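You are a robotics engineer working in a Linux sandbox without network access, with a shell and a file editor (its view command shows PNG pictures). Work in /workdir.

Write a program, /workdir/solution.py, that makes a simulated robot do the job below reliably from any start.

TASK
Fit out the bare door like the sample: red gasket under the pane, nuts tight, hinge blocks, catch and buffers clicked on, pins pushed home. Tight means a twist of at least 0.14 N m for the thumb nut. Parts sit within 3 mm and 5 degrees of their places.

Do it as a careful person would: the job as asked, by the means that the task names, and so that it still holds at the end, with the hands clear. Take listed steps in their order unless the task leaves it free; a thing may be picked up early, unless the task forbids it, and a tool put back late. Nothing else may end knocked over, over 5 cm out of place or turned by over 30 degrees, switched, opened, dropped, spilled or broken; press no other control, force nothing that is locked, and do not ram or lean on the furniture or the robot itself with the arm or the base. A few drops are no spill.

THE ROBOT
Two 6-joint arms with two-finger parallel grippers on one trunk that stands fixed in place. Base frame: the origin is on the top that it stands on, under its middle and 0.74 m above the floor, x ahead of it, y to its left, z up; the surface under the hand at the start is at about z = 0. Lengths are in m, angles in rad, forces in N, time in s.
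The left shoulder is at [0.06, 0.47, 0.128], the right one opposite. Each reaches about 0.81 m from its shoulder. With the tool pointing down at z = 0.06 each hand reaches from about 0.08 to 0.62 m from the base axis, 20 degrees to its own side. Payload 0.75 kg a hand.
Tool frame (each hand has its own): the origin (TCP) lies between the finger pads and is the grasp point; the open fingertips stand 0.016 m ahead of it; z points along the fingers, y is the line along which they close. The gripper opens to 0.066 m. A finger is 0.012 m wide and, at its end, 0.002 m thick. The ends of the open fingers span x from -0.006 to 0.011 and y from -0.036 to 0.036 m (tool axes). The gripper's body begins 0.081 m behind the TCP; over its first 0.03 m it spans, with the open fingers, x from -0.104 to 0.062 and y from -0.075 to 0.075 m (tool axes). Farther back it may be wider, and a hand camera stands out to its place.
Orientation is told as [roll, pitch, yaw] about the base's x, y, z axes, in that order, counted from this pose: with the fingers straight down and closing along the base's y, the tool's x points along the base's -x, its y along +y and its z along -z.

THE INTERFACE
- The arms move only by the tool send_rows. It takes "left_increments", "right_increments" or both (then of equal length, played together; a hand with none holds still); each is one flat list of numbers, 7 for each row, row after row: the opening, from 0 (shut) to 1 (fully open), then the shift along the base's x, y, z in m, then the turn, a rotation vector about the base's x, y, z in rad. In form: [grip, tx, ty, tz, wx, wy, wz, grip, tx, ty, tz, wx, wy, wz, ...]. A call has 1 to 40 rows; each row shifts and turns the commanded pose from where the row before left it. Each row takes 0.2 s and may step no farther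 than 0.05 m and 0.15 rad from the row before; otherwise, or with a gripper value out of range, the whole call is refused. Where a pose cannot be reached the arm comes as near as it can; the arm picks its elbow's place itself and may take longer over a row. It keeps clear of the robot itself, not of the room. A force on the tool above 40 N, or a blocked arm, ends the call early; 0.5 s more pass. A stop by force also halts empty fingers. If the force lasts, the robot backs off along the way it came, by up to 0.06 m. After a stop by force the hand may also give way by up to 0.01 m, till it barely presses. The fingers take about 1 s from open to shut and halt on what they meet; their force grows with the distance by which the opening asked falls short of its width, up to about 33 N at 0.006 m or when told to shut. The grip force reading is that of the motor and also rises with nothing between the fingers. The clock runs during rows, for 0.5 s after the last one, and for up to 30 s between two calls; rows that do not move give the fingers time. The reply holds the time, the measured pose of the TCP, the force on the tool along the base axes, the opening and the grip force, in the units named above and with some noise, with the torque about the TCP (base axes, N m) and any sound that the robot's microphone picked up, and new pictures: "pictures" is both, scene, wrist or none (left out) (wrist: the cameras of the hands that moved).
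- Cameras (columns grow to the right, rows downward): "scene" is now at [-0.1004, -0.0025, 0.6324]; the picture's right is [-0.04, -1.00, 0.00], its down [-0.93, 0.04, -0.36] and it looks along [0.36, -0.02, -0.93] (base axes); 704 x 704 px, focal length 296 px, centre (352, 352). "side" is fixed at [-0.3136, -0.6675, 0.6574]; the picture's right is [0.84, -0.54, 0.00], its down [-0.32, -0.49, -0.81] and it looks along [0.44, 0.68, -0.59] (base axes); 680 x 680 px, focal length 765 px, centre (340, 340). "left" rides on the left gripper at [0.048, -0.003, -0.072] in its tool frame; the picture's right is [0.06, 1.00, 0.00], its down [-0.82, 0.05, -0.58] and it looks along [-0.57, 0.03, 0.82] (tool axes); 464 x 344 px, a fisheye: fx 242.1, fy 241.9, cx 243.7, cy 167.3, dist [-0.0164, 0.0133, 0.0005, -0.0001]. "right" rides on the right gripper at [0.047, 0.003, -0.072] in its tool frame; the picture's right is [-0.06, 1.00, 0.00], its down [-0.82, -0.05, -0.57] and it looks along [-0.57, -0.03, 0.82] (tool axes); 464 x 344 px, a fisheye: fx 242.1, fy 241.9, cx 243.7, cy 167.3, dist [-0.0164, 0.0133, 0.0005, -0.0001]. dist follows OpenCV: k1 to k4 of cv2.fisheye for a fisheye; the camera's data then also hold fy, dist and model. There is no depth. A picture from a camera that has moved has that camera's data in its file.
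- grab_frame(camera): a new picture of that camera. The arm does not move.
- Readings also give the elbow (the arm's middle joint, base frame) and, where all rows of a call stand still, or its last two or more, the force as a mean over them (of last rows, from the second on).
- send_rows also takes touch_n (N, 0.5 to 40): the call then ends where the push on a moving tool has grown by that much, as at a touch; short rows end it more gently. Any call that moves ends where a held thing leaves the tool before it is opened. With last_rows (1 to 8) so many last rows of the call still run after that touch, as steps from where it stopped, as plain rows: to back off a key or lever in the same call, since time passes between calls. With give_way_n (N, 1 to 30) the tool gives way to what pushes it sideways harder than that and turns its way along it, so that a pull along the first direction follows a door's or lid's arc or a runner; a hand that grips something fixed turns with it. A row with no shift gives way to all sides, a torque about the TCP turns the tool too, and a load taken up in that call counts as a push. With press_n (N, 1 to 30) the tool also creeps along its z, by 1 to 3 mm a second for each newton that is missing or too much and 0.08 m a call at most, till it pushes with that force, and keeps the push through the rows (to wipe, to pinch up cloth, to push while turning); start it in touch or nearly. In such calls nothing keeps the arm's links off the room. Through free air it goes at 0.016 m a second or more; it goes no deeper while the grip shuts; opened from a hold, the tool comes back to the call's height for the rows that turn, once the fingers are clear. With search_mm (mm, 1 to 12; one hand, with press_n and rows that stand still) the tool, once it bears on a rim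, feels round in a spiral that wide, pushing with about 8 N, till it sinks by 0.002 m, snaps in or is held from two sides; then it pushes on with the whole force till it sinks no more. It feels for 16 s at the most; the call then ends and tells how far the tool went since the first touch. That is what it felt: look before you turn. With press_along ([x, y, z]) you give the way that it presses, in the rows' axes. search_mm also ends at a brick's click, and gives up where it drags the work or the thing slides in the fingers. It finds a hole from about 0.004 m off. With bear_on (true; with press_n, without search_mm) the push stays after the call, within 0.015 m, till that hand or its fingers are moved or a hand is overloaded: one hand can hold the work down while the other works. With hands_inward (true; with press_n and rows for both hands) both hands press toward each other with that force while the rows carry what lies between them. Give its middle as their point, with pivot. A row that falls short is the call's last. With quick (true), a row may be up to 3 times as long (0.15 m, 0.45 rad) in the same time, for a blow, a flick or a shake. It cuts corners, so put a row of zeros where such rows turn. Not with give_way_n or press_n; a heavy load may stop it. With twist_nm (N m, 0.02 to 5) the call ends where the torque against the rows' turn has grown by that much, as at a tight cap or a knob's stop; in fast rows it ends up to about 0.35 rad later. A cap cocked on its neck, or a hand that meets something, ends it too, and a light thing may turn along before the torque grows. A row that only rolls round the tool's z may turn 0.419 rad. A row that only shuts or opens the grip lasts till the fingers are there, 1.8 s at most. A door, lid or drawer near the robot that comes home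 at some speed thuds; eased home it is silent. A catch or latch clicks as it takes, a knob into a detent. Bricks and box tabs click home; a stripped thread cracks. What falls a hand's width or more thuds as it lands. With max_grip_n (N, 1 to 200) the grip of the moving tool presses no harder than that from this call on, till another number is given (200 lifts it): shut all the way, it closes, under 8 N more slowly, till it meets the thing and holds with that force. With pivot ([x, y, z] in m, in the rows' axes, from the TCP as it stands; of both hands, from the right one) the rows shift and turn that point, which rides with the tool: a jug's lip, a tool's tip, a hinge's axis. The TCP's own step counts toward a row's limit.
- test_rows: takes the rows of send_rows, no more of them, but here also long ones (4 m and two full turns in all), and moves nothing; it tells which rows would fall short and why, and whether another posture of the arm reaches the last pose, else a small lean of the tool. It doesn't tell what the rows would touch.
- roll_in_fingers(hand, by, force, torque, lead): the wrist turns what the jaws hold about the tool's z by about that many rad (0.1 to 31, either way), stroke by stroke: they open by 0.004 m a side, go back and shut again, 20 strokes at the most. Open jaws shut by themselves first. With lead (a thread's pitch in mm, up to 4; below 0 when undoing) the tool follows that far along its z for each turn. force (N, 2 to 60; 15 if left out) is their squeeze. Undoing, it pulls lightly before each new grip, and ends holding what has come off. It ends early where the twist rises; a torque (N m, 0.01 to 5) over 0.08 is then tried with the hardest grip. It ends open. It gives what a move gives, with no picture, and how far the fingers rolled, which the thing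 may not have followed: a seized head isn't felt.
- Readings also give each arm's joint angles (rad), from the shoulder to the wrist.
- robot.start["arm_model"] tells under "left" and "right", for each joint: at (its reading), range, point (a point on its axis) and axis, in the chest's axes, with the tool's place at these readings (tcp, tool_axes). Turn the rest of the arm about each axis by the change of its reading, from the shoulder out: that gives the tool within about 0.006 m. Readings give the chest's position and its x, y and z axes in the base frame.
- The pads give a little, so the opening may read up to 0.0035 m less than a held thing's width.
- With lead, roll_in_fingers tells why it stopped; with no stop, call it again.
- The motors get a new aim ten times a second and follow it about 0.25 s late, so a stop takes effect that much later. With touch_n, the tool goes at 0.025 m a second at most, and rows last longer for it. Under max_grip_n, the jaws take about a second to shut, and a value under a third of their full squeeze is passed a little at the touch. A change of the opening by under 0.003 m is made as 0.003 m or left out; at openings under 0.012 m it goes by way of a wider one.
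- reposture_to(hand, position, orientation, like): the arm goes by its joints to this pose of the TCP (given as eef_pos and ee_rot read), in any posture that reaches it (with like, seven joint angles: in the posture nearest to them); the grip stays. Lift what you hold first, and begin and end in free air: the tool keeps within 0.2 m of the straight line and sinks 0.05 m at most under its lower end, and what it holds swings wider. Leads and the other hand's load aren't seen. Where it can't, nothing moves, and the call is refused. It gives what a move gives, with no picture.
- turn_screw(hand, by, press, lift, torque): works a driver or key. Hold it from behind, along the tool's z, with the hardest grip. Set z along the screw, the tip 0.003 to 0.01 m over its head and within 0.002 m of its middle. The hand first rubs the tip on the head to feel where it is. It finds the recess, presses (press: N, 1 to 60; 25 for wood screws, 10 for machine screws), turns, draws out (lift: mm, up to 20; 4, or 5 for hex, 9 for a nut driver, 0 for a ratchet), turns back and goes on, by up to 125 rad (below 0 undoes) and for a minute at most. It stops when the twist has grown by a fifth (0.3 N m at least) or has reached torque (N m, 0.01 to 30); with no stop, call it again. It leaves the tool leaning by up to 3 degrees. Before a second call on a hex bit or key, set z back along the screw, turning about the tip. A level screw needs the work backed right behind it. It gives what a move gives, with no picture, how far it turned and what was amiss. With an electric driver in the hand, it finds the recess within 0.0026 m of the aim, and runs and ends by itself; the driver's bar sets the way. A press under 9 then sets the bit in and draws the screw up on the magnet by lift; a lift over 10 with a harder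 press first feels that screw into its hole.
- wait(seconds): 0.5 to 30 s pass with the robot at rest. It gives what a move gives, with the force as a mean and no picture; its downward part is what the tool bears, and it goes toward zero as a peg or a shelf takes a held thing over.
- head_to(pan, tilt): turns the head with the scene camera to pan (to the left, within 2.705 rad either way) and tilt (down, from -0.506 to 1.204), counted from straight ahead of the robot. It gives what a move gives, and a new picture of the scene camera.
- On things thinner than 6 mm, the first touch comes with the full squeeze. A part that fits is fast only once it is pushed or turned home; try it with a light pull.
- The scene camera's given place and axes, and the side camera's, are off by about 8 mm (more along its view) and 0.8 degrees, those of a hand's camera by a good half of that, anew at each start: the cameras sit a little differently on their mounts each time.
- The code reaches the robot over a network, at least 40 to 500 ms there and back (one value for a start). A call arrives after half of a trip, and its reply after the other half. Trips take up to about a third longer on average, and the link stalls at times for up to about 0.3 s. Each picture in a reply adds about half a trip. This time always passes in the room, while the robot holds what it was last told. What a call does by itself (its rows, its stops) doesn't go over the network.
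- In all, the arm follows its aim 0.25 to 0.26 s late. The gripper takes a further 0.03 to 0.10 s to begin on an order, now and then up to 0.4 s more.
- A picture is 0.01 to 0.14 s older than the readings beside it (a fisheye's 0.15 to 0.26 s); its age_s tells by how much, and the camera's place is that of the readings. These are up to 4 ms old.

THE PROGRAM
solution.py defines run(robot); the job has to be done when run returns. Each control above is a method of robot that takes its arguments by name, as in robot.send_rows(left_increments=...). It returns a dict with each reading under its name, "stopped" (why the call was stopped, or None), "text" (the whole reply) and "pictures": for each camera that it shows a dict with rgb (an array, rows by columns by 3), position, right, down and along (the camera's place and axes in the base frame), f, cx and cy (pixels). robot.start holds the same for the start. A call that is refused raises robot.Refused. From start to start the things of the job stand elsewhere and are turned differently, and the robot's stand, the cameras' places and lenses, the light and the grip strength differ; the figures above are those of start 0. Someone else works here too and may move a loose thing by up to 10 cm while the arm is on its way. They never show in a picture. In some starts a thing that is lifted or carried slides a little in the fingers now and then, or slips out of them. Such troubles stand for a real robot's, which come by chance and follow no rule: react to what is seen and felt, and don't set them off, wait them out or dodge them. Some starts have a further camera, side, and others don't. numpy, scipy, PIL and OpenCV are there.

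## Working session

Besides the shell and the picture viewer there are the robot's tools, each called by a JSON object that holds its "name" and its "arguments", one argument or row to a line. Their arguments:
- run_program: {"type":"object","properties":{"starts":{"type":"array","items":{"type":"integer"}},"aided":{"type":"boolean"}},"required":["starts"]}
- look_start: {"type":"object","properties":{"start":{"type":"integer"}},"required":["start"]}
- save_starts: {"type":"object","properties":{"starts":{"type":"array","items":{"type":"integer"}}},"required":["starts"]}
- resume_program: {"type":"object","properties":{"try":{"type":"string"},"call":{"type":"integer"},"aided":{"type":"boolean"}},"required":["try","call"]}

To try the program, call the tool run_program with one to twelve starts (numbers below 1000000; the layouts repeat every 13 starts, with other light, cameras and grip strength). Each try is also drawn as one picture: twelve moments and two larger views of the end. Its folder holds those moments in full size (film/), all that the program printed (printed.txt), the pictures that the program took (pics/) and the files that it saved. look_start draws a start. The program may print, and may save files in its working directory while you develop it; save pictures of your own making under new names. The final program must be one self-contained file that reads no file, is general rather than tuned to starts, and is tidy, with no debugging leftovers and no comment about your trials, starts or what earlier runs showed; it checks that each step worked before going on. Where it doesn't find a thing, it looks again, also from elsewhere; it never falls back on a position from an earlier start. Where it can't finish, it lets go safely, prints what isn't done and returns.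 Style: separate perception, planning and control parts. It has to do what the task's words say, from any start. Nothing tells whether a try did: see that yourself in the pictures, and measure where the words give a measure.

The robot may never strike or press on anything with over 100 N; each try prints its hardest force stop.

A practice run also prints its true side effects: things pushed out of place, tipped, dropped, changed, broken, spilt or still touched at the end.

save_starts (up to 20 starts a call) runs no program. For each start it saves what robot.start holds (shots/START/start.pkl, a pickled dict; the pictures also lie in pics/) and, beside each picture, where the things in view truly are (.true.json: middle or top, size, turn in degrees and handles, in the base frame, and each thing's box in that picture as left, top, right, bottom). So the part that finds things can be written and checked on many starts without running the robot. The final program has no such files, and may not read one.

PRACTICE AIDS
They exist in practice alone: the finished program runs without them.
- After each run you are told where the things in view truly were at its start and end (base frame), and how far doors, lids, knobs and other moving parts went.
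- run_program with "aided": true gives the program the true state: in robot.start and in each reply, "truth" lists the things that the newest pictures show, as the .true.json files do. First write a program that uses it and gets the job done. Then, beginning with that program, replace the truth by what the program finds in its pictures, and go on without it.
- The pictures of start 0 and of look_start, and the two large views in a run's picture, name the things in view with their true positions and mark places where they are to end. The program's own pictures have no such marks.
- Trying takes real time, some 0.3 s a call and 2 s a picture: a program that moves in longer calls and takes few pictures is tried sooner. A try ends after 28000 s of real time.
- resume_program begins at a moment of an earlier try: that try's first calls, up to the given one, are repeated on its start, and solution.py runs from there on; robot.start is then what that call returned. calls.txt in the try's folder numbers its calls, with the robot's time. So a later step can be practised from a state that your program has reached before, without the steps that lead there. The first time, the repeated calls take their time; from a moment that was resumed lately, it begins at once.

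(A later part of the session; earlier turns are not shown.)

```bash
cd /workdir && cat src/20_view.py src/30_calib.py
```

```text
# ======================================================================================================
# Perception: pictures
# ======================================================================================================

class View:
    """A picture with its lens, the pose it was taken from, and its colours sorted by paint."""

    def __init__(self, picture):
        self.rgb = picture["rgb"].astype(np.float32)
        self.focal = np.array([picture["f"], picture.get("fy", picture["f"])])
        self.centre = np.array([picture["cx"], picture["cy"]])
        self.fisheye = np.array(picture["dist"]) if picture.get("model") == "fisheye" else None
        axes = np.array([picture["right"], picture["down"], picture["along"]]).T
        self.pose = frame(picture["position"], Rotation.from_matrix(axes).as_matrix())
        self.clear = np.ones(self.rgb.shape[:2], np.float32)    # 0 where the robot's own fingers are
        self.paints = {}

    def project(self, points, pose=None):
        pose = self.pose if pose is None else pose
        local = (np.asarray(points) - pose[:3, 3]) @ pose[:3, :3]
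        if self.fisheye is None:
            return local[..., :2] / np.maximum(local[..., 2:], 1e-3) * self.focal + self.centre
        radius = length(local[..., :2]) + 1e-12
        angle = np.arctan2(radius, local[..., 2])
        bent = angle * np.polyval(np.r_[self.fisheye[::-1], 1], np.minimum(angle, 1.5) ** 2)
        return local[..., :2] * (bent / radius)[..., None] * self.focal + self.centre

    def shows(self, pixels, margin=3):
        size = np.array(self.rgb.shape[1::-1])
        return np.all((pixels > margin) & (pixels < size - 1 - margin), axis=-1)

    @staticmethod
    def sample(image, pixels):
        grid = np.clip(pixels, -9, 9999).reshape(len(pixels), -1, 2).astype(np.float32)
        values = cv2.remap(image, grid[..., 0], grid[..., 1], cv2.INTER_LINEAR)
        return values.reshape(pixels.shape[:-1] + image.shape[2:])

    def paint(self, name):
        """Where the picture shows this paint, from 0 to 1."""
        if not self.paints:
            self.paints = sort_paints(self.rgb)
        return self.paints[name]

    def level(self, name):
        """An image that falls where one steps off a thing of this paint."""
        red, green, blue = np.moveaxis(self.rgb, -1, 0)
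        if name == "chrome":
            return self.rgb.min(-1) - self.rgb.max(-1)
        return {"steel": red, "white": red, "black": -green, "brass": red - blue, "blue": blue - green,
                "red": red - green, "green": green - np.maximum(red, blue)}[name]

    def trace(self, pixels, normals, reach, paint, beyond=None):
        """Follow each outward normal to where the paint ends. Gives these pixels and which were found."""
        steps = np.arange(-reach - 5, reach + 5.01, 0.5)
        across = normals[:, ::-1] * [1, -1]
        line = pixels[:, None] + steps[None, :, None] * normals[:, None]

        def profile(image):
            return sum(self.sample(image, line + k * across[:, None]) for k in (-1, 0, 1)) / 3

        def window(values, first, last):
            return np.mean([values[:, spots + k] for k in range(first, last + 1)], 0)

        spots = np.arange(10, len(steps) - 10)
        inner = profile(self.paint(paint))
        outer = profile(self.paint(beyond)) if beyond else 1 - inner
        level = profile(np.ascontiguousarray(self.level(paint)))
        fall = window(level, -2, -1) - window(level, 1, 2)
        fitting = np.minimum(1, 2.5 * window(inner, -6, -1)) * window(outer, 4, 8)
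        merit = np.where(fitting > 0.7, np.clip(fall, 0, None) ** 0.5, 0) / (1 + (steps[spots] / reach) ** 2)
        rows, best = np.arange(len(pixels)), merit.argmax(1)
        near = spots[best][:, None] + np.arange(-5, 5)
        drop = np.maximum(level[rows[:, None], near] - level[rows[:, None], near + 1], 0)
        drop = np.maximum(drop - 0.4 * drop.max(1, keepdims=True), 0) + 1e-9
        found = pixels + ((drop * (steps[near] + 0.25)).sum(1) / drop.sum(1))[:, None] * normals
        clear = np.minimum(self.sample(self.clear, found), self.sample(self.clear, found + 2 * normals)) > 0.99
        return found, (merit.max(1) > 0) & (fall[rows, best] > 8) & self.shows(found) & clear

    def outline(self, kind, pose):
        """The convex outline, in pixels, of a part at this pose."""
        return cv2.convexHull(self.project(apply(pose, np.vstack(kind.bodies))).astype(np.float32))[:, 0]

    def without(self, kind, pose):
        """This view with a part blanked out."""
        view = copy(self)
        cover = cv2.fillConvexPoly(np.zeros_like(self.clear), np.round(self.outline(kind, pose)).astype(np.int32), 1)
        view.clear = self.clear * (1 - cv2.dilate(cover, np.ones((7, 7), np.uint8)))
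        return view

    def normals(self, points, along, outward, pose=None):
        """Pixels of points on edges, and the edges' outward normals in the picture."""
        pixels = self.project(points, pose)
        normals = unit((self.project(points + 1e-4 * along, pose) - pixels)[:, ::-1] * [1, -1])
        side = np.sum(normals * (self.project(points + 1e-4 * outward, pose) - pixels), 1)
        return pixels, normals * np.where(side < 0, -1, 1)[:, None]


def sort_paints(rgb):
    """Masks of the paints on the bench, judged against the green of its mat."""
    red, green, blue = np.moveaxis(cv2.GaussianBlur(rgb, (0, 0), 0.7), -1, 0)
    greenness = (green - red) / (green + red + 8)
    blueness = (blue - green) / (blue + green + 8)
    matlike = (greenness > 0.1) & (greenness < 0.42) & (blueness > -0.22) & (blueness < -0.02) & (green > 55)
    enough = matlike.sum() > 300
    mat_green = np.median(green[matlike]) if enough else 125.0
    mat_greenness = np.median(greenness[matlike]) if enough else 0.25
    mat_blueness = np.median(blueness[matlike]) if enough else -0.12
    greenish = greenness > 0.55 * mat_greenness
    blue_paint = (blueness > 0.1) & (greenness > 0.1) & (blue > 0.45 * mat_green)
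    green_paint = greenish & (blueness < mat_blueness - 0.11) & (green > 0.4 * mat_green)
    black = (green < 0.42 * mat_green) | (~greenish & (green < 0.9 * mat_green))
    warm = (greenness < 0.08) & (red - blue > 0.16 * red + 8)
    red_paint = (greenness < -0.16) & (red - green > 1.2 * (green - blue) + 8)
    grey = ~greenish & ~warm & ~blue_paint
    masks = {"mat": greenish & ~blue_paint & ~green_paint & (green > 0.36 * mat_green),
             "steel": grey & (green > 0.55 * mat_green),
             "white": ~greenish & ~blue_paint & (green > 0.6 * mat_green) & (red - blue < 0.25 * red + 8),
             "black": black & ~warm & ~blue_paint & ~green_paint,
             "chrome": grey,
             "wood": warm & ~red_paint,
             "brass": (warm & ~red_paint) | (grey & (green > 1.15 * mat_green)),
             "red": red_paint,
             "blue": blue_paint,
             "green": green_paint}
    return {name: mask.astype(np.float32) for name, mask in masks.items()}


def bench_grid(centre, half, cell):
    """Points of a level grid: rows run along x, columns along y."""
    x, y = (c + np.arange(-round(h / cell), round(h / cell) + 1) * cell for c, h in zip(centre, half))
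    return np.stack(np.meshgrid(x, y, [0.0], indexing="ij"), -1)[:, :, 0]


def door_edges(window):
    """Points on the door's rim, and on its window: places, directions, outward normals, side numbers."""
    rows = []
    outlines = [(DOOR_HALF, RIM_Z, 1, 0.002)] + [(WINDOW_HALF, FLOOR_Z, -1, 0.005)] * window
    for half, height, facing, corner in outlines:
        for axis in (0, 1):
            for sign in (1, -1):
                along, outward = np.eye(3)[1 - axis], np.eye(3)[axis] * sign
                number = rows[-1][-1] + 1 if rows else 0
                for s in np.arange(corner - half[1 - axis], half[1 - axis] - corner + 1e-9, 0.002):
                    place = outward * half[axis] + along * s + UP * height
                    rows.append(np.r_[place, along, outward * facing, number])
    rows = np.array(rows)
    return rows[:, :3], rows[:, 3:6], rows[:, 6:9], rows[:, 9].astype(int)


def search_door(view, centre, reach, yaws):
    """The door's likeliest pose within reach of centre, and how much of its rim was seen (0 to 1)."""
    cell = 0.002
    grid = bench_grid(centre, np.array(reach) + 0.16, cell)
    pixels = view.project(grid + UP * RIM_Z)
    steel, mat = (view.sample(view.paint(name), pixels) for name in ("steel", "mat"))
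    points, _, outward, _ = door_edges(window=False)
    best = (-1.0, None)
    for yaw in yaws:
        score = -0.5
        for image, offset in ((steel - mat, -0.005), (mat - steel, 0.005)):
            template = np.zeros((161, 161), np.float32)
            cells = np.round(apply(flat(0, 0, 0, yaw), points + offset * outward) / cell).astype(int) + 80
            np.add.at(template, (cells[:, 0], cells[:, 1]), 0.5 / len(points))
            score = score + 0.25 + cv2.matchTemplate(image, template, cv2.TM_CCORR)
        row, column = np.unravel_index(score.argmax(), score.shape)
        if score.max() > best[0]:
            best = (score.max(), flat(*grid[row + 80, column + 80, :2], 0, yaw))
    return best[1], best[0]


def finger_edges(width):
    """Points on the outline of both fingers in the tool frame, as door_edges gives them."""
    rows = []
    for sign in (-1, 1):
        for (a, b), count, outward in zip(FINGER_EDGES, (6, 24, 20), ((0, -1, 0), (0, -1, 0), (1, 0, 0))):
            mirror, number = np.array([1, sign, 1]), rows[-1][-1] + 1 if rows else 0
            for s in np.linspace(0, 1, count):
                place = (a + s * (b - a) + [0, width / 2, 0]) * mirror
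                rows.append(np.r_[place, unit(b - a) * mirror, outward * mirror, number])
    rows = np.array(rows)
    return rows[:, :3], rows[:, 3:6], rows[:, 6:9], rows[:, 9].astype(int)


def finger_cover(view, mount, width):
    """1 where a hand's camera sees past the fingers, 0 on them and on the hand behind them."""
    clear = cv2.circle(np.zeros(view.rgb.shape[:2], np.uint8), view.centre.astype(int).tolist(), 245, 1, -1)
    _, back, ridge = FINGER_EDGES
    knuckle = 1e-3 * np.array([[18, 25, -31], [23, 28, -37], [23, 200, -38], [-20, 200, -80]])
    corners = np.vstack([back[::-1], [[-0.0013, 0, TIP], [0.0082, 0, TIP]], ridge, knuckle,
                         [[-0.04, 0, -0.08], [-0.04, -width / 2, -0.062], [-0.025, 0.006, -0.048]]])
    outline = np.vstack([np.linspace(a, b, 8) for a, b in zip(corners, np.roll(corners, -1, 0))])
    for sign in (-1, 1):
        pixels = view.project((outline + [0, width / 2, 0]) * [1, sign, 1], mount)
        cv2.fillPoly(clear, [np.round(pixels).astype(np.int32)], 0)
    return cv2.erode(clear, np.ones((3, 3), np.uint8)).astype(np.float32)


def robust_fit(misfit, groups, mean, covariance, start, blur):
    """Most likely values for edge misfits (pixels) and a Gaussian prior; also their covariance.

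    All points share an unknown bias, and each group another one; points far off count for little."""
    count, biases = len(mean), groups.max() + 2
    member = np.c_[np.eye(biases - 1)[groups], np.ones(len(groups))]
    prior = np.diag(np.r_[np.zeros(count), np.full(biases - 1, 0.3 ** -2), 0.6 ** -2])
    prior[:count, :count] = np.linalg.inv(covariance)
    values, centre = np.r_[start, np.zeros(biases)], np.r_[mean, np.zeros(biases)]
    for scale in (2 * blur, blur, blur):
        errors, jacobian = misfit(values[:count])
        errors, jacobian = errors + member @ values[count:], np.hstack([jacobian, member])
        weights = 1 / (scale ** 2 + errors ** 2)
        information = jacobian.T @ (jacobian * weights[:, None]) + prior
        values = values - np.linalg.solve(information, jacobian.T @ (weights * errors) + prior @ (values - centre))
    return values[:count], np.linalg.inv(information)[:count, :count], misfit(values[:count])[0] + values[-1]


def part_edges(kind, eye):
    """Points on a part's outline as seen from a place in its own frame, as door_edges gives them."""
    bodies = kind.bodies
    ahead = unit(np.vstack(bodies).mean(0) - eye)
    across = np.linalg.svd(ahead[None])[2][1:]

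    def flatten(points):
        return (1e3 * ((points - eye) @ across.T) / ((points - eye) @ ahead)[..., None]).astype(np.float32)

    hulls = [body[cv2.convexHull(flatten(body), returnPoints=False)[:, 0]] for body in bodies]
    rows, spacing = [], max(0.0007, kind.size[1] / 30)
    for number, hull in enumerate(hulls):
        others = [flatten(other) for other in hulls if other is not hull]
        for a, b in zip(hull, np.roll(hull, -1, 0)):
            count = max(1, int(length(b - a) / spacing))
            shares = (np.arange(count) + 0.5) / count
            direction = flatten(b) - flatten(a)
            group = 8 * number + int(np.round(np.arctan2(*direction) / (np.pi / 4))) % 8
            for point in a + shares[:, None] * (b - a):
                if all(cv2.pointPolygonTest(other, flatten(point).tolist(), True) < -8 for other in others):
                    rows.append(np.r_[point, unit(b - a), point - bodies[number].mean(0), group])
    rows = np.array(rows)
    if kind is NUT:     # its knurled side mirrors what is round it, so the top's near edge is not sure to show
        rows = rows[np.sum(unit(rows[:, 6:8]) * unit(eye - rows[:, :3])[:, :2], 1) < 0.12]
    return rows[:, :3], rows[:, 3:6], rows[:, 6:9], rows[:, 9].astype(int)


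@dataclass
class Fit:
    """Values at which a model's edges fall where a picture shows them."""
    values: np.ndarray
    covariance: np.ndarray
    surprise: float         # their squared distance from the prior, in its own spreads
    shown: np.ndarray       # how many points of each side are in clear view
    support: np.ndarray     # how many of them agree

    @property
    def share(self):
        return self.support.sum() / max(self.shown.sum(), 1)


def fit_edges(view, edges, camera_of, mean, covariance, paint, beyond, reaches, least):
    """Fit values, for which camera_of gives the camera's pose in the model's frame. None if it is not seen."""
    points, along, outward, groups = edges
    values = mean
    for reach in reaches:
        pixels, normals = view.normals(points, along, outward, camera_of(values))
        found, seen = view.trace(pixels, normals, reach, paint, beyond)
        if seen.sum() < least:
            return None

        def misfit(at):
            camera = camera_of(at)
            errors, by_twist = slopes(lambda twist: np.sum(
                (view.project(points[seen], nudged(camera, twist)) - found[seen]) * normals[seen], 1), np.zeros(6))
            return errors, by_twist @ slopes(lambda x: gap(camera, camera_of(x)), at)[1]

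        values, narrowed, errors = robust_fit(misfit, groups[seen], mean, covariance, values, max(0.5, reach / 6))
    close = np.abs(errors) < 1.4
    if close.sum() < max(least, 0.6 * len(close)):
        return None
    in_view = view.shows(pixels) & (view.sample(view.clear, pixels + 2 * normals) > 0.99)
    return Fit(values, narrowed, (values - mean) @ np.linalg.solve(covariance, values - mean),
               *(np.bincount(some, minlength=groups.max() + 1) for some in (groups[in_view], groups[seen][close])))


# ======================================================================================================
# Perception: where the hands, their cameras and the door truly are
# ======================================================================================================

class Calibration:
    """A Kalman filter over each arm's joint errors, its camera's mount, the door's pose and that of a part."""

    OFFSETS, SAG, MOUNT, DRIFT = slice(0, 6), 6, slice(7, 13), slice(13, 19)
    ARM_SPREAD = np.r_[0.02, 0.015, 0.015, 0.04, 0.04, 0.04, 0.01, [0.005] * 3, [0.007] * 3,
                       [0.0006] * 3, [0.003] * 3]
    DOOR, PART = np.arange(38, 41), np.arange(41, 44)

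    def __init__(self, start):
        self.chains = {side: Chain(start, side) for side in SIDES}
        self.slots = {side: np.arange(19) + 19 * i for i, side in enumerate(SIDES)}
        self.mounts = {side: inverse(read_pose(start, side)) @ View(start["pictures"][side]).pose for side in SIDES}
        self.state = np.zeros(44)
        self.covariance = np.diag(np.r_[self.ARM_SPREAD, self.ARM_SPREAD, np.ones(6)] ** 2)
        self.window_open = True

    @property
    def door(self):
        return self.place(self.DOOR)

    def place(self, thing):
        x, y, yaw = self.state[thing]
        return flat(x, y, 0, yaw)

    def assume(self, thing, pose, spread, turn):
        """Begin anew with the door or a part at about this pose."""
        self.state[thing] = pose[0, 3], pose[1, 3], yaw_of(pose)
        self.covariance[thing] = self.covariance[:, thing] = 0
        self.doubt(thing, spread, turn)

    def doubt(self, thing, spread, turn):
        self.covariance[thing, thing] += np.array([spread, spread, turn]) ** 2

    def travelled(self, side, joint_change):
        """The small posture-bound part of the error is forgotten as the arm moves on."""
        keep = np.exp(-length(joint_change * [1, 1, 1, 1, 1, 0.3]) / 0.6 - 0.01)
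        drift = self.slots[side][self.DRIFT]
        self.state[drift] *= keep
        self.covariance[drift] *= keep
        self.covariance[:, drift] *= keep
        self.covariance[drift, drift] += (1 - keep ** 2) * self.ARM_SPREAD[self.DRIFT] ** 2

    def joint_errors(self, own, joints):
        stretch = np.sin(joints[1] + 0.2) + np.sin(joints[1] + joints[2]) - 1.5
        return own[self.OFFSETS] + own[self.SAG] * stretch * np.eye(6)[1]

    def tool(self, side, joints, own=None):
        own = self.state[self.slots[side]] if own is None else own
        return nudged(self.chains[side].pose(joints + self.joint_errors(own, joints)), own[self.DRIFT])

    def mount(self, side, own=None):
        own = self.state[self.slots[side]] if own is None else own
        return nudged(self.mounts[side], own[self.MOUNT])

    def camera(self, side, joints):
        return self.tool(side, joints) @ self.mount(side)

    def joints_for(self, side, goal, near):
        """The joint readings at which the tool truly stands at the goal."""
        own = self.state[self.slots[side]]
        true = self.chains[side].solve(nudged(goal, -own[self.DRIFT]), near + self.joint_errors(own, near))
        return true - self.joint_errors(own, true - self.joint_errors(own, near))

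    def adopt(self, slots, values, covariance):
        """Take over sharper values for some slots of the state, and let the rest follow."""
        spread = self.covariance[np.ix_(slots, slots)]
        gain = self.covariance[:, slots] @ np.linalg.inv(spread)
        self.state = self.state + gain @ (values - self.state[slots])
        self.covariance = self.covariance - gain @ (spread - covariance) @ gain.T
        self.covariance = (self.covariance + self.covariance.T) / 2

    def learn(self, view, slots, edges, camera_of, *looks, plausible=lambda fit: True):
        """Fit some slots of the state to a picture. None if it does not show what is expected."""
        fit = fit_edges(view, edges, camera_of, self.state[slots], self.covariance[np.ix_(slots, slots)], *looks)
        self.last = fit  #DEV
        if fit is None or fit.surprise > 50 or not plausible(fit):
            return None
        self.adopt(slots, fit.values, fit.covariance)
        return fit

    def learn_fingers(self, view, side, width):
        return self.learn(view, self.slots[side][self.MOUNT], finger_edges(width),
                          lambda twist: nudged(self.mounts[side], twist), "black", None, (30, 20, 10, 5, 3), 60)

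    def seen_from(self, side, joints, thing, lie=np.eye(4)):
        """The slots on which the camera's pose in a thing's frame depends, and that pose as their function."""
        def camera_of(values):
            camera = self.tool(side, joints, values[:19]) @ self.mount(side, values[:19])
            return inverse(flat(*values[19:21], 0, values[21]) @ lie) @ camera

        return np.r_[self.slots[side], thing], camera_of

    def learn_roughly(self, side, joints, seen):
        """Take in that the door seems to stand at about this pose to a hand's camera."""
        slots, camera_of = self.seen_from(side, joints, self.DOOR)
        camera, spread = self.camera(side, joints), self.covariance[np.ix_(slots, slots)]
        error, rates = slopes(lambda values: gap(seen, camera @ inverse(camera_of(values)))[[0, 1, 5]], self.state[slots])
        gain = spread @ rates.T @ np.linalg.inv(rates @ spread @ rates.T + np.diag([0.004, 0.004, 0.03]) ** 2)
        self.adopt(slots, self.state[slots] - gain @ error, spread - gain @ rates @ spread)

    def learn_door(self, view, side, joints, reaches=(8, 4, 3)):
        def whole(fit):
            shown, support = (counts[:4].reshape(2, 2).sum(1) for counts in (fit.shown, fit.support))
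            return not np.any((shown >= 25) & (support < 0.15 * shown))

        slots, camera_of = self.seen_from(side, joints, self.DOOR)
        return self.learn(view, slots, door_edges(self.window_open), camera_of, "steel", "mat", reaches, 30,
                          plausible=whole)

    def learn_part(self, view, side, joints, kind, lie):
        slots, camera_of = self.seen_from(side, joints, self.PART, lie)
        edges = part_edges(kind, camera_of(self.state[slots])[:3, 3])
        return self.learn(view, slots, edges, camera_of, kind.paint, None, (6, 3, 2), 0.25 * len(edges[0]))


def read_pose(reply, side):
    turn = Rotation.from_euler("xyz", reply[side + "_ee_rot"]).as_matrix()
    return frame(reply[side + "_eef_pos"], turn) @ FINGERS_DOWN
```

```bash
cd /workdir && cat src/35_parts.py src/40_plan.py
```

```text
# ======================================================================================================
# Perception: the loose parts and the bench
# ======================================================================================================

def footprints(view, kind, centre, half, cell, height):
    """Outlines on the bench, in m, of the spots above which a thing of this paint and height may stand."""
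    grid = bench_grid(centre, half, cell)
    image = view.paint(kind.paint) * view.clear
    levels = {PIN: (0.5,), NUT: (0.9,)}.get(kind, (0.1, 0.5, 0.9))
    cover = 1.0
    for level in levels:
        pixels = view.project(grid + UP * (height + level * kind.size[2]))
        cover = np.minimum(cover, view.sample(image, pixels) * view.shows(pixels, 0))
    mask = (cover > 0.4).astype(np.uint8)
    bridge = max(1, int((0.006 if kind in (GASKET, PANE) else 0.002) / cell / 2)) * 2 + 1
    mask = cv2.morphologyEx(mask, cv2.MORPH_CLOSE, np.ones((bridge, bridge), np.uint8))
    contours, nesting = cv2.findContours(mask, cv2.RETR_CCOMP, cv2.CHAIN_APPROX_NONE)
    return [grid[contour[:, 0, 1], contour[:, 0, 0], :2] for number, contour in enumerate(contours)
            if len(contour) > 8 and nesting[0, number, 3] < 0]


def head_first(middle, outline):
    """The frame of a pin, from the pose of its middle and its outline."""
    local = apply(inverse(middle), np.c_[outline, np.zeros(len(outline))])
    ends = [np.ptp(local[sign * local[:, 0] > 0.008, 1]) for sign in (-1, 1)]
    return middle @ flat(0, 0, 0, 0 if ends[0] > ends[1] else np.pi) @ flat((PIN_HEAD - PIN.size[0]) / 2, 0)


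def ground_round(view, kind, pose, grounds):
    """The paint that surrounds a part in the picture, or None if it is none of the grounds."""
    hull = view.outline(kind, pose)
    ring = np.vstack([np.linspace(a, b, 2 + int(length(b - a)))[1:] for a, b in zip(hull, np.roll(hull, -1, 0))])
    ring = ring + 5 * unit(ring - hull.mean(0))
    clear = view.sample(view.clear, ring) * view.shows(ring, 0)
    shares = [np.sum(view.sample(view.paint(ground), ring) * clear) / (clear.sum() + 1) for ground in grounds]
    return grounds[np.argmax(shares)] if max(shares) > 0.35 and sum(shares) > 0.55 else None


def spot_parts(view, kind, centre, half, grounds=("mat",)):
    """The parts of a kind that a picture shows within a rectangle, roughly placed, the best match first."""
    grounds = [ground for ground in grounds + ("wood",) * bool(kind.rest) if ground != kind.paint]
    blur = length(view.pose[:3, 3] - np.r_[centre, 0]) / view.focal[0]
    cell, found = float(np.clip(blur / 2, 0.0005, 0.001)), []
    glare = 1.6 * blur * (kind.paint in ("white", "chrome"))
    for ground in grounds:
        lie = kind.lying_on(ground)
        for outline in footprints(view, kind, centre, np.array(half) + kind.size[0] / 2, cell, lie[2, 3]):
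            middle, sides, angle = cv2.minAreaRect((1e3 * outline).astype(np.float32))
            size = np.array(kind.size[:2])
            misfit = length((np.sort(sides)[::-1] / 1e3 + cell - glare - size) / (0.0012 + blur + 0.04 * size))
            if misfit < 2.2:
                pose = flat(*np.array(middle) / 1e3, 0, np.radians(angle) + np.pi / 2 * (sides[1] > sides[0]))
                pose = (head_first(pose, outline) if kind is PIN else pose) @ lie
                if ground_round(view, kind, pose, grounds) == ground:
                    found.append((misfit, Part(kind, pose, ground)))
    return [part for _, part in sorted(found, key=lambda entry: entry[0])]


def fit_pose(view, kind, pose, spread, reaches=(5, 3, 2)):
    """How a part truly lies, as a twist along its own axes from the pose where it is thought to be."""
    def camera_of(twist):
        return inverse(pose @ nudged(np.eye(4), twist)) @ view.pose

    edges = part_edges(kind, camera_of(np.zeros(6))[:3, 3])
    spread = np.r_[spread[:5], 1e-4 if kind.round else spread[5]]
    return fit_edges(view, edges, camera_of, np.zeros(6), np.diag(spread ** 2), kind.paint, None, reaches,
                     0.12 * len(edges[0]))


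def pin_shortfall(view, home):
    """How far a pin stands short of its home pose, judged by its tip against the bench."""
    points = apply(home, [(PIN_TIP, y, PIN.size[2] / 2 + 0.002) for y in (-0.0005, 0, 0.0005)])
    pixels = view.project(points)
    rates = (view.project(points + 1e-3 * home[:3, 0]) - pixels) / 1e-3
    found, seen = view.trace(pixels, unit(rates), 10, "chrome")
    return np.median((np.sum((pixels - found) * rates, 1) / length(rates) ** 2)[seen]) if seen.any() else np.inf


def on_door(door, points, margin=0.0):
    return np.all(np.abs(apply(inverse(door), points)[..., :2]) < DOOR_HALF + margin, axis=-1)


class Bench:
    """What the head's camera shows: the loose parts and the stand of the sample."""

    CENTRE, HALF = (0.19, 0.0), (0.29, 0.48)

    def __init__(self, picture, door):
        view = View(picture)
        self.camera = self.true_camera(view, door)
        self.parts = []
        self.update(picture, door)
        view.pose = self.camera
        self.stand = self.find_stand(view, door)

    @staticmethod
    def true_camera(view, door):
        """The camera's pose, corrected by the door's rim."""
        seen = search_door(view, door[:2, 3], (0.04, 0.04), yaw_of(door) + np.radians(np.arange(-4, 5)))[0]
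        rough = frame((door - seen)[:3, 3]) @ view.pose
        fit = fit_edges(view, door_edges(window=False), lambda twist: inverse(door) @ nudged(rough, twist), np.zeros(6),
                        np.diag([0.008, 0.008, 0.02, 0.015, 0.015, 0.03]) ** 2, "steel", "mat", (5, 3, 2), 100)
        return nudged(rough, fit.values) if fit else rough

    def patches(self, view, paint, height):
        """The points on the bench, patch by patch, above which a paint shows at some height."""
        grid = bench_grid(self.CENTRE, self.HALF, 0.002)
        mask = (view.sample(view.paint(paint), view.project(grid + UP * height)) > 0.5).astype(np.uint8)
        count, labels = cv2.connectedComponents(cv2.morphologyEx(mask, cv2.MORPH_OPEN, np.ones((3, 3), np.uint8)))
        return [grid[labels == label] for label in range(1, count)]

    def find_stand(self, view, door):
        """The front edge (x) and the two sides (y) of the white stand behind the door."""
        points = np.vstack([patch for patch in self.patches(view, "white", RIM_Z) if len(patch) > 1500])
        behind = (points[:, 0] > door[0, 3] + 0.05) & (np.abs(points[:, 1] - door[1, 3]) < 0.3)
        points = points[behind & ~on_door(door, points, 0.008)]
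        if len(points) < 500:
            return door[0, 3] + 0.13, door[1, 3] - 0.2, door[1, 3] + 0.2
        front = np.percentile(points[:, 0], 1)
        return front, *np.percentile(points[points[:, 0] < front + 0.04, 1], (1, 99))

    def update(self, picture, door):
        """List the parts beside the door. Pins are too thin to be made out from here, but their cradle is not."""
        view = View(picture)
        view.pose = self.camera
        parts = [part for kind in KINDS if kind is not PIN for part in spot_parts(view, kind, self.CENTRE, self.HALF)]
        for patch in self.patches(view, "wood", 0.004):
            if all(65 < side < 125 for side in cv2.minAreaRect((1e3 * patch[:, :2]).astype(np.float32))[1]):
                parts += [Part(PIN, frame(patch.mean(0)) @ PIN.lying_on("wood"), "wood") for _ in range(2)]
        self.parts = [part for part in parts if not on_door(door, part.pose[:3, 3])]

    def forget(self, part):
        """Strike the listed part that is likeliest to be this one."""
        near = [other for other in self.parts
                if other.kind is part.kind and length((other.pose - part.pose)[:2, 3]) < 0.12]
        if near and part.ground in ("mat", "wood"):
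            self.parts.remove(min(near, key=lambda other: length((other.pose - part.pose)[:2, 3])))


# ======================================================================================================
# Planning
# ======================================================================================================

@dataclass(frozen=True, eq=False)
class Seat:
    """Where a part belongs, in the door's frame."""
    kind: Kind
    place: tuple
    entry: float = 0.0          # how far short of its place the part first meets its guides
    yaws: tuple = (0, np.pi)    # the turns at which it may be brought in, the better ones first

    def pose(self, yaw=None):
        return flat(*self.place, self.yaws[0] if yaw is None else yaw)

    def __str__(self):
        return f"{self.kind.name} at ({1e3 * self.place[0]:.0f}, {1e3 * self.place[1]:.0f}) mm on the door"


ACROSS = (np.pi / 2, -np.pi / 2)
SLANTED = (np.pi / 4, -np.pi / 4, 3 * np.pi / 4, -3 * np.pi / 4)
ANY = tuple(np.radians(np.arange(0, 360, 30)))

SEATS = (Seat(GASKET, (0, 0, 0.002), 0.008), Seat(PANE, (0, 0, 0.006), 0.005),
         *(Seat(BAR, (0, v, 0.012), 0.020) for v in (0.031, -0.031)),
         *(Seat(NUT, (u, v, 0.020), 0.012, ANY) for u in (0.036, -0.036) for v in (0.031, -0.031)),
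         *(Seat(BLOCK, (u, 0.052, 0.002), 0.007) for u in (-0.098, 0.098)),
         Seat(CATCH, (0, -0.057, 0.002), 0.007),
         *(Seat(BUFFER, (u, v, 0.002), 0.009, yaws + SLANTED)
           for u in (0.104, -0.104) for v, yaws in ((0, (0, np.pi)), (-0.052, ACROSS))),
         *(Seat(PIN, (u, 0.052, 0.020), PIN_TIP - PIN_HEAD / 2, (yaw,)) for u, yaw in ((-0.08, np.pi), (0.08, 0))))

REACH = 0.565               # from the shoulder to the wrist, seen from above
WRIST = 0.2                 # from the wrist to the TCP
CARRY_Z = 0.085             # the TCP's height on its way
FINGERTIPS = np.array([0.003, 0, TIP])

# Points on the widest parts of the hand, in the tool frame: its rail, its bracket and its camera.
HULL = 1e-3 * np.array([[x, y, -81] for x in (-30, 16, 62) for y in (-75, -38, 0, 38, 75)]
                       + [[x, y, z] for x, z in ((-104, -81), (-67, -81), (75, -60)) for y in (-20, 20)])


@dataclass(frozen=True)
class Grasp:
    """A way to hold a part: turned about the upright, and leaning about the line along which the fingers close."""
    kind: Kind
    turn: float = 0.0
    lean: float = 0.0

    @property
    def crosswise(self):
        """Whether the fingers hold other sides than those that stay free on the door."""
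        return not self.kind.round and abs(np.sin(self.turn)) > 0.5

    @property
    def width(self):
        if self.kind is PIN:
            return 0.006
        return self.kind.size[0 if (self.kind is CATCH) != self.crosswise else 1]

    @property
    def opening(self):
        return min(self.width + 0.014, FULL_OPENING)

    @property
    def final(self):
        """Whether the part can go to its seat in this grasp."""
        return not self.crosswise and (not self.lean or self.kind in (GASKET, PANE, BAR))

    @property
    def tool(self):
        """The tool's pose in the part's frame. A pin is held by its shaft, its tip under the camera."""
        along, yaw = {PIN: (0.015, np.pi), CATCH: (0, np.pi / 2)}.get(self.kind, (0, 0))
        pads = flat(along, 0, self.kind.tips + 0.005 * abs(self.lean), yaw + self.turn) @ frame(turn=(0, self.lean, 0))
        return pads @ FINGERS_DOWN @ frame(-FINGERTIPS * [self.kind is not NUT, 1, 1])


def grasps_of(kind):
    turns = ANY if kind.round else (0, np.pi) + ACROSS if kind in (BLOCK, CATCH) else (0,) if kind is PIN else (0, np.pi)
    return [Grasp(kind, turn, lean) for turn in turns for lean in (0, 0.3, -0.3, 0.55, -0.55)]


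def hover(pose, height=CARRY_Z):
    return raised(pose, height - pose[2, 3])


def reaches(arm, pose):
    """Whether the pose lies within the arm's length and the turn of its wrist."""
    return (length(apply(pose, (0, 0, -WRIST))[:2] - arm.chain.shoulder[:2]) < REACH
            and abs(arm.joints_for(pose)[5]) < 2.85)


def stand_clearance(stand, pose):
    """How far the hand keeps from the sloping stand and the sample on it."""
    front, right, left = stand
    x, y, z = apply(pose, HULL).T
    return np.max([(z - 0.075 - 1.19 * (x - front)) / 1.55, right - y, y - left], axis=0).min()


def awkwardness(arm, stand, pose):
    """The cost of a pose: near the stand, the mast or the arm's own foot, or with far to turn. Infinite if barred."""
    room = stand_clearance(stand, pose)
    if room < 0.004 or not reaches(arm, pose):
        return np.inf
    hull = apply(pose, HULL)[:, :2]
    rooms = np.array([room, length(hull).min() - 0.02, length(hull - arm.chain.shoulder[:2]).min() - 0.06])
    return 60 * np.maximum(0.025 - rooms, 0).sum() + 0.15 * abs(arm.joints_for(pose)[5] - arm.joints[5])


def crowding(view, part, grasp):
    """The share of the ground under the open fingers that other things take up in a picture."""
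    steps = np.linspace(0, 0.02, 9)
    spots = np.array([(x, sign * (grasp.opening / 2 - 0.003 + step), TIP)
                      for step in steps for x in (-0.007, -0.002, 0.003, 0.008, 0.013) for sign in (-1, 1)])
    spots = apply(part.pose @ grasp.tool, spots) * [1, 1, 0] + UP * (part.pose[2, 3] + 0.003)
    pixels = view.project(spots)
    free = np.maximum(view.sample(view.paint(part.ground), pixels), view.sample(view.paint("mat"), pixels))
    known = view.sample(view.without(part.kind, part.pose).clear, pixels) * view.shows(pixels)
    return np.average((1 - free) * known, weights=np.repeat(np.linspace(3, 0.5, len(steps)), 10))


def plan_route(arm, stand, goal, opening, height=CARRY_Z):
    """Poses that lead over the things on the bench to above the goal; None if the arm cannot get down to it."""
    here = arm.pose
    lift = [hover(here, height)] if here[2, 3] < height - 0.01 else []
    open_spot = np.array([0.2, np.sign(arm.chain.shoulder[1]) * 0.22, 0.14])
    detour = [hover(here, max(here[2, 3], 0.12)), arm.swung(here, open_spot), arm.swung(goal, open_spot),
              hover(goal, 0.12)]
    margin = [goal] + [frame((x, y, -0.01)) @ goal for x, y in 0.004 * np.array([(1, 1), (-1, 1), (-1, -1), (1, -1)])]
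    if length((goal - here)[:2, 3]) < 0.01 and length(gap(here, goal)[3:]) < 0.1:
        lift = []
    for route in (lift + [hover(goal, height)], detour + [hover(goal, height)]):
        path = arm.path(route, 0.04, 0.3)
        if (min(stand_clearance(stand, arm.chain.pose(joints)) for joints in path[len(path) // 4:]) > 0
                and arm.can_follow(route + margin, opening)):
            return route
    return None


def best_of(arm, stand, options, opening, height=CARRY_Z):
    """The cheapest of (choice, tool pose, extra cost) that the arm gets to, and the route; None if there is none."""
    costs = [awkwardness(arm, stand, pose) + extra for _, pose, extra in options]
    for index in np.argsort(costs)[:16]:
        choice, pose, _ = options[index]
        route = np.isfinite(costs[index]) and plan_route(arm, stand, pose, opening(choice), height)
        if route:
            return choice, route
    return None


def plan_grasp(arm, stand, part, view=None, height=CARRY_Z):
    options = [(grasp, part.pose @ grasp.tool,
                3 * (not grasp.final) + 4 * abs(grasp.lean) + (15 * crowding(view, part, grasp) if view else 0))
               for grasp in grasps_of(part.kind)]
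    return best_of(arm, stand, options, lambda grasp: grasp.opening, height)


def plan_seating(arm, stand, door, seat, held):
    """The turn at which a part that lies so in the hand is brought to its seat, and the route there."""
    options = [(yaw, door @ seat.pose(yaw) @ inverse(held), 1.5 * (seat.kind is BUFFER and yaw in SLANTED))
               for yaw in seat.yaws]
    if seat.kind is PIN:    # the hand goes as far as the block
        options = [(yaw, door @ seat.pose(yaw) @ flat(-0.014, 0) @ inverse(held), 0) for yaw in seat.yaws]
    return best_of(arm, stand, options, lambda _: Grasp(seat.kind).opening)


def plan_stroke(arm, stand):
    """The least and the greatest roll of the wrist at which the hand, where it is, keeps clear of things."""
    def free(roll):
        poses = [arm.pose @ flat(0, 0, 0, angle) for angle in np.linspace(0, roll - arm.roll, 12)]
        return min(stand_clearance(stand, pose) for pose in poses) > 0.004 and arm.can_roll(roll - arm.roll)

    return [next((roll for roll in np.linspace(end, arm.roll, 5)[:-1] if free(roll)), arm.roll) for end in (-2.85, 2.85)]


def passing_seat(kind, door, arms):
    """A spot between the glazing bars where one hand can lay a part for another."""
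    def stretch(u):
        return max(length(apply(door, (u, 0, 0))[:2] - arm.chain.shoulder[:2]) for arm in arms)

    middle = min(np.linspace(-1, 1, 9) * (0.014 if kind in (PIN, BLOCK) else 0.03), key=stretch)
    return Seat(kind, (middle, 0, GROUNDS["green"]), 0, (0, np.pi) if kind in (PIN, CATCH) else ACROSS)


def plan_pin_view(arm, stand, door, seat):
    """The route to a pose from which a pin's tip is seen to stand out beyond the door's rim."""
    options = []
    for yaw in seat.yaws[0] + np.array([np.pi / 2, 0, -np.pi / 2]):
        camera = np.array([np.sign(seat.place[0]) * 0.055, seat.place[1] - 0.02 * np.sin(yaw), 0.075])
        pose = door @ hand_pose(*camera, yaw) @ frame((-0.048, 0, 0))
        options.append((pose, pose, 0))
    return best_of(arm, stand, options, lambda _: FULL_OPENING)


def plan_hold(arm, stand, spot, other):
    """A pose, leaning away from the other hand's pose, at which the shut fingers press on a spot; and the route."""
    away = unit((spot - other[:3, 3]) * [1, 1, 0])
    options = []
    for lean in (0.5, 0.65):
        for yaw in ANY:
            pose = frame(spot, lean * np.cross(UP, away)) @ hand_pose(0, 0, 0, yaw) @ frame(-FINGERTIPS)
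            hull = apply(pose, HULL)
            apart = length(hull[:, None] - apply(other, HULL)).min()
            options.append((pose, pose, 100 * max(0.06 - apart, 0) + 200 * max(0.05 - hull[:, 2].min(), 0) + lean))
    return best_of(arm, stand, options, lambda _: 0, 0.11)
```

```bash
cd /workdir && cat src/60_skills.py src/70_job.py; cat tools/lg.py tools/pics.py exp/j3.py; ls exp tools runs | head -120
```

```text
# ======================================================================================================
# Control: looking about
# ======================================================================================================

class Lookout:
    """Takes the cameras to where they see the door and the parts."""

    # Places (ahead, to the arm's side, up) and turns from which a hand learns where it truly is.
    TOUR = ((0, 0.05, 0.10, -1.4), (-0.02, 0.03, 0.11, -2.8), (0, 0.07, 0.08, 1.3), (0.03, 0.09, 0.07, 0),
            (-0.02, 0.04, 0.07, -0.7))

    def __init__(self, rig):
        self.rig, self.calibration = rig, rig.calibration
        for arm in rig.arms:
            arm.park()
        picture = self.scene()
        self.door_from_scene(View(picture))
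        for arm in rig.arms:
            self.tour(arm)
        self.bench = Bench(picture, self.calibration.door)

    def scene(self):
        return self.rig.robot.grab_frame(camera="scene")["pictures"]["scene"]

    def door_from_scene(self, view):
        door, score = search_door(view, (0.2, 0), (0.2, 0.25), np.radians(np.arange(-180, 0, 3)))
        note('scene door', score, door[:2, 3] * 1e3, np.degrees(yaw_of(door)))  #DEV
        self.calibration.assume(self.calibration.DOOR, door, 0.01, 0.06)

    def over_door(self, arm, ahead, aside, height, yaw):
        side, shoulder = np.sign(arm.chain.shoulder[1]), arm.chain.shoulder[:2]
        offset = self.calibration.door[:2, 3] + [ahead, side * aside] - shoulder
        return hand_pose(*(shoulder + unit(offset) * min(length(offset), 0.53)), height, side * yaw)

    def tour(self, arm):
        view = arm.look(self.over_door(arm, 0, 0.04, 0.15, 0))
        self.calibration.learn_fingers(view, arm.side, arm.width)
        view.pose = self.calibration.camera(arm.side, arm.joints)
        if not self.search_door(arm, view):
            self.find_door(arm)
        for place in self.TOUR:
            goal = self.over_door(arm, *place)
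            if arm.can_follow([goal], arm.opening):
                self.see_door(arm, arm.look(goal), (16, 8, 4, 3))
        self.feel_floor(arm)
        arm.park()

    def feel_floor(self, arm):
        """Touch the door's floor, to learn how far the fingertips truly reach."""
        def goal():
            spot = min(apply(self.calibration.door, [(u, 0.02, FLOOR_Z) for u in (-0.08, 0.08)]),
                       key=lambda place: length(place - arm.chain.shoulder))
            return hand_pose(*spot, arm.heading(spot)) @ frame(-FINGERTIPS)

        arm.opening = 0.04
        if arm.can_follow([hover(goal()), goal()], 0) and self.see_door(arm, arm.look(hover(goal()), raised(goal(), 0.03))):
            arm.grip(0)
            if arm.touch(raised(goal(), 0.002)):
                arm.overhang = -arm.miss(goal())[2]
            note('OVERHANG', arm.side, '%.1f' % (arm.overhang * 1e3))  #DEV
            arm.move(raised(goal(), 0.025), step=0.01)

    def see_door(self, arm, view, reaches=(8, 4, 3)):
        """Sharpen the door's pose from a hand's picture. False if the door is not where it was."""
        before = inverse(self.calibration.door) @ arm.pose  #DEV
        open_view = view.without(arm.grasp.kind, arm.pose @ arm.held) if arm.grasp else view
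        fit = self.calibration.learn_door(open_view, arm.side, arm.joints, reaches)
        note('  door', 'ok' if fit else 'REJECTED', fs(self.calibration.last), gap(before, inverse(self.calibration.door) @ arm.pose) * 1e3)  #DEV
        view.pose = self.calibration.camera(arm.side, arm.joints)
        return fit is not None

    def look_at_door(self, arm, *goals, **options):
        """Move, and take a picture by which the door, that may have been pushed a little, is placed anew."""
        view = arm.look(*goals, **options)
        self.calibration.doubt(self.calibration.DOOR, 0.002, 0.015)
        if self.see_door(arm, view, (16, 8, 4, 3)):
            return view
        self.calibration.doubt(self.calibration.DOOR, 0.01, 0.06)
        if self.search_door(arm, view):
            return view
        self.find_door(arm)
        view = arm.look(hover(goals[-1], 0.11), goals[-1])
        self.see_door(arm, view)
        return view

    def search_door(self, arm, view):
        door = self.calibration.door
        seen, score = search_door(view, door[:2, 3], (0.06, 0.06), yaw_of(door) + np.radians(np.arange(-16, 17, 2)))
        note('  search door %.2f' % score, gap(door, seen) * 1e3)  #DEV
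        if score < 0.15:
            return False
        self.calibration.learn_roughly(arm.side, arm.joints, seen)
        view.pose = self.calibration.camera(arm.side, arm.joints)
        return self.see_door(arm, view, (16, 8, 4, 3))

    def find_door(self, arm):
        """Look for the door anew from above; if need be, with the head's camera first."""
        self.rig.other(arm).park()
        for attempt, yaw in enumerate((0, -0.8, 0.5)):
            if attempt:
                arm.park()
                self.door_from_scene(View(self.scene()))
            self.calibration.doubt(self.calibration.DOOR, 0.02, 0.12)
            if self.search_door(arm, arm.look(hover(arm.pose, max(arm.pose[2, 3], 0.1)),
                                              self.over_door(arm, 0, 0.04, 0.15, yaw))):
                return
        raise Trouble("the door is not to be found")

    def survey(self):
        for arm in self.rig.arms:
            arm.park()
        self.bench.update(self.scene(), self.calibration.door)

    def locate(self, arm, view, part):
        """The part where a hand's picture truly shows it near its supposed pose, or None."""
        kind, calibration = part.kind, self.calibration
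        calibration.assume(calibration.PART, part.pose, 0.004, 1e-4 if kind.round else 0.1)
        lie = inverse(calibration.place(calibration.PART)) @ part.pose
        fit = calibration.learn_part(view, arm.side, arm.joints, kind, lie)
        pose = calibration.place(calibration.PART) @ lie
        note('  locate', kind.name, part.ground, fs(fit), gap(part.pose, pose) * 1e3)  #DEV
        view.pose = calibration.camera(arm.side, arm.joints)
        return replace(part, pose=pose) if fit and fit.share > 0.5 else None

    def spot(self, arm, view, kind, near):
        """The loose part of a kind that a hand's picture shows closest to a place, or None."""
        door = self.calibration.door
        grounds = ("mat", "steel", "green") if on_door(door, near, 0.1) else ("mat",)
        parts = spot_parts(view, kind, near[:2], (0.12, 0.12), grounds)
        for part in sorted(parts, key=lambda part: length((part.pose[:3, 3] - near)[:2])):
            place = part.pose[:3, 3]
            seated = any(seat.kind is kind and length(apply(door, seat.place) - place) < 0.015 for seat in self.rig.done)
            if not seated and on_door(door, place) == (part.ground in ("steel", "green")):
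                part = self.locate(arm, view, part)
                if part:
                    return part
        return None


# ======================================================================================================
# The job
# ======================================================================================================

class Job:
    """Goes through the seats in their order, and tries again where a step fails."""

    TRIES = 7
    SKILLS = {GASKET: Laying, PANE: Laying, BAR: Laying, NUT: Screwing,
              BLOCK: Clicking, CATCH: Clicking, BUFFER: Clicking, PIN: Pinning}

    def __init__(self, rig):
        self.rig, self.calibration = rig, rig.calibration
        self.lookout = Lookout(rig)
        self.handler = Handler(rig, self.lookout)
        self.stray = None   # a part that is not on the list of the bench, about where it lies

    def nearest_arm(self, place):
        return min(self.rig.arms, key=lambda arm: length(place[:2] - arm.chain.shoulder[:2]))

    def holder(self):
        return next((arm for arm in self.rig.arms if arm.grasp), None)

    def choose(self, kind):
        """The loose part of a kind that is easiest to get at."""
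        def cost(part):
            arm = self.nearest_arm(part.pose[:3, 3])
            return min(awkwardness(arm, self.handler.stand, part.pose @ grasp.tool) for grasp in grasps_of(kind))

        if self.stray:
            stray, self.stray = self.stray, None
            return stray
        for _ in range(2):
            parts = [part for part in self.lookout.bench.parts if part.kind is kind]
            if parts:
                return min(parts, key=cost)
            self.lookout.survey()
        return Part(kind, self.calibration.door, "steel")

    def fetch(self, seat):
        """Get a part into a hand that can bring it to the seat. Gives that arm."""
        arm = self.holder()
        if not arm:
            part = self.choose(seat.kind)
            arm = self.nearest_arm(part.pose[:3, 3])
            self.handler.take(arm, part)
        for _ in range(3):
            if arm.grasp.final and plan_seating(arm, self.handler.stand, self.calibration.door, seat, arm.held):
                return arm
            if self.SKILLS[seat.kind] is Laying:
                break
            taker = self.nearest_arm(apply(self.calibration.door, seat.place))
            part, arm = self.handler.pass_on(arm, taker), taker
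            self.handler.take(arm, part)
        raise Trouble("no hand can bring it there")

    def regroup(self, trouble):
        """After a failed step: free and lift the hands, and see what they still hold."""
        for arm in self.rig.arms:
            here = arm.pose
            if not arm.grasp and arm.opening == 0 and arm.width > 0.003:
                arm.grip(arm.width + 0.01)
            if arm.grasp:
                try:
                    self.handler.check_hold(arm, arm.look(hover(here, max(here[2, 3], 0.09)), step=0.015))
                except Lost as lost:
                    trouble = lost
            elif here[2, 3] < CARRY_Z:
                arm.move(raised(here, 0.02), hover(here, 0.11), step=0.015)
        if isinstance(trouble, Lost):
            self.stray = trouble.part
            if not self.stray:
                self.lookout.survey()

    def fit(self, seat):
        skill, arm, mishaps = self.SKILLS[seat.kind](self.rig, self.lookout), None, 0
        for _ in range(self.TRIES):
            try:
                if not arm:
                    if self.holder() and mishaps % 3 == 2:
                        self.stray = self.handler.put_back(self.holder())
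                    holder = self.fetch(seat)
                    skill.put(holder, seat)
                    arm = holder
                skill.finish(arm, seat)
                self.rig.done.append(seat)
                return
            except Trouble as trouble:
                note('TROUBLE', trouble)  #DEV
                print(f"The {seat}: {trouble}.")
                arm, mishaps = None if isinstance(trouble, Lost) else arm, mishaps + 1
                self.regroup(trouble)
        raise Trouble(f"the {seat} could not be fitted")

    def work(self):
        try:
            for seat in SEATS:
                self.fit(seat)
        finally:
            if self.holder():
                self.handler.put_back(self.holder())


def run(robot):
    rig = Rig(robot)
    robot.rig = rig  #DEV
    try:
        try:
            Job(rig).work()
        finally:
            for arm in rig.arms:
                arm.park()
    except Trouble as trouble:
        print(f"Stopped: {trouble}.")
    missing = [str(seat) for seat in SEATS if seat not in rig.done]
    print("Not done: " + "; ".join(missing) if missing else "The door is fitted out.")
import sys,pickle,glob,os; sys.path.insert(0,'/workdir/tools')
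from core import *
np.set_printoptions(precision=1,suppress=True,linewidth=220,floatmode='fixed',sign=' ')
def load(run):
    L=[]; f=open(f'/workdir/runs/{run}/log.pkl','rb')
    while True:
        try: L.append(pickle.load(f))
        except (EOFError,pickle.UnpicklingError): break
    files=sorted(glob.glob(f'/workdir/runs/{run}/pics/*.png'),key=lambda p:int(os.path.basename(p).split('_')[0]))
    by={}
    for p in files: by.setdefault(os.path.basename(p)[:-4].split('_')[1],[]).append(p)
    cnt={}
    for e in L:
        for k,v in e['r']['pictures'].items():
            i=cnt.get(k,0); cnt[k]=i+1
            v['file']=by[k][i] if i<len(by.get(k,[])) else None
    return L
def pic(e,cam):
    v=dict(e['r']['pictures'][cam]); v['rgb']=cv2.imread(v['file'])[...,::-1]; return v
def start_of(L):
    r=dict(L[0]['r']); r['pictures']={k:pic(L[0],k) for k in r['pictures']}; return r
def joints_of(ch,r,h): return ch.solve(read_pose(r,h),np.array(r[h+'_joint angles'])[Chain.MOVING])
def calib_at(L,i,st=None):
    """calibration as it was before call i+1 (after learning from picture i)"""
    C=Calibration(st or start_of(L)); p=L[min(i+1,len(L)-1)]['pre']; C.state=p['state'].copy(); C.covariance=p['cov'].copy(); C.window_open=p['window']; return C
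from lg import *
from mont import mont
import argparse
a=argparse.ArgumentParser(); a.add_argument('items',nargs='+'); a.add_argument('-c',type=int,default=4); a.add_argument('-s',type=float,default=0.9); a.add_argument('-r',type=int,nargs=4); a.add_argument('-g',type=float,default=0.8)
a=a.parse_args(); ims=[]
for it in a.items:
    run,sel=it.split(':'); L=load(run.replace('_','_start') if 'start' not in run else run)
    want=set()
    for s in sel.split(','):
        lo,_,hi=s.partition('-'); want|=set(range(int(lo),int(hi or lo)+1))
    for e in L:
        if e['n'] in want:
            for k,v in e['r']['pictures'].items():
                im=cv2.imread(v['file']); im=(255*(im/255.)**a.g).astype(np.uint8)
                if k=='scene': im=im[170:514,120:584]
                if a.r: im=im[a.r[1]:a.r[3],a.r[0]:a.r[2]]
                im=cv2.resize(im,None,fx=a.s,fy=a.s,interpolation=cv2.INTER_CUBIC); cv2.putText(im,f"{run}:{e['n']}",(3,im.shape[0]-5),0,0.5,(0,255,255),1); ims.append(im)
mont(ims,'/workdir/view/a.png',min(a.c,len(ims)),1.0)
real_run = run


def run(robot):
    global SPY
    SPY = Spy(robot)
    try:
        real_run(SPY)
        SPY.grab_frame(camera="scene")
    except Exception:
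        note(traceback.format_exc())
    note('END')
exp:
e1.py
e1run.py
e2.py
e3.py
e4.py
j1.py
j2.py
j3.py

runs:
002_start0
003_start0
003_start1
003_start2
004_start0
004_start15
004_start18
004_start25
004_start7
004_start9
005_start0
005_start1
005_start2
005_start3
005_start4
005_start5
006_start0
006_start1
006_start2
006_start4
006_start5
006_start7
007_start0
007_start1
007_start2
007_start3
008_start0
008_start1
008_start2
009_start0
009_start1
009_start2
009_start3
009_start4
009_start5
010_start0
010_start1
010_start2
010_start3
010_start4
010_start5
011_start2
011_start20
011_start21
011_start22
011_start23
011_start24
011_start26
011_start27

tools:
__pycache__
build.py
core.py
devtail.py
doormoves.py
kin.py
lg.py
lint.py
mont.py
paintview.py
pics.py
probe.py
vis.py
```

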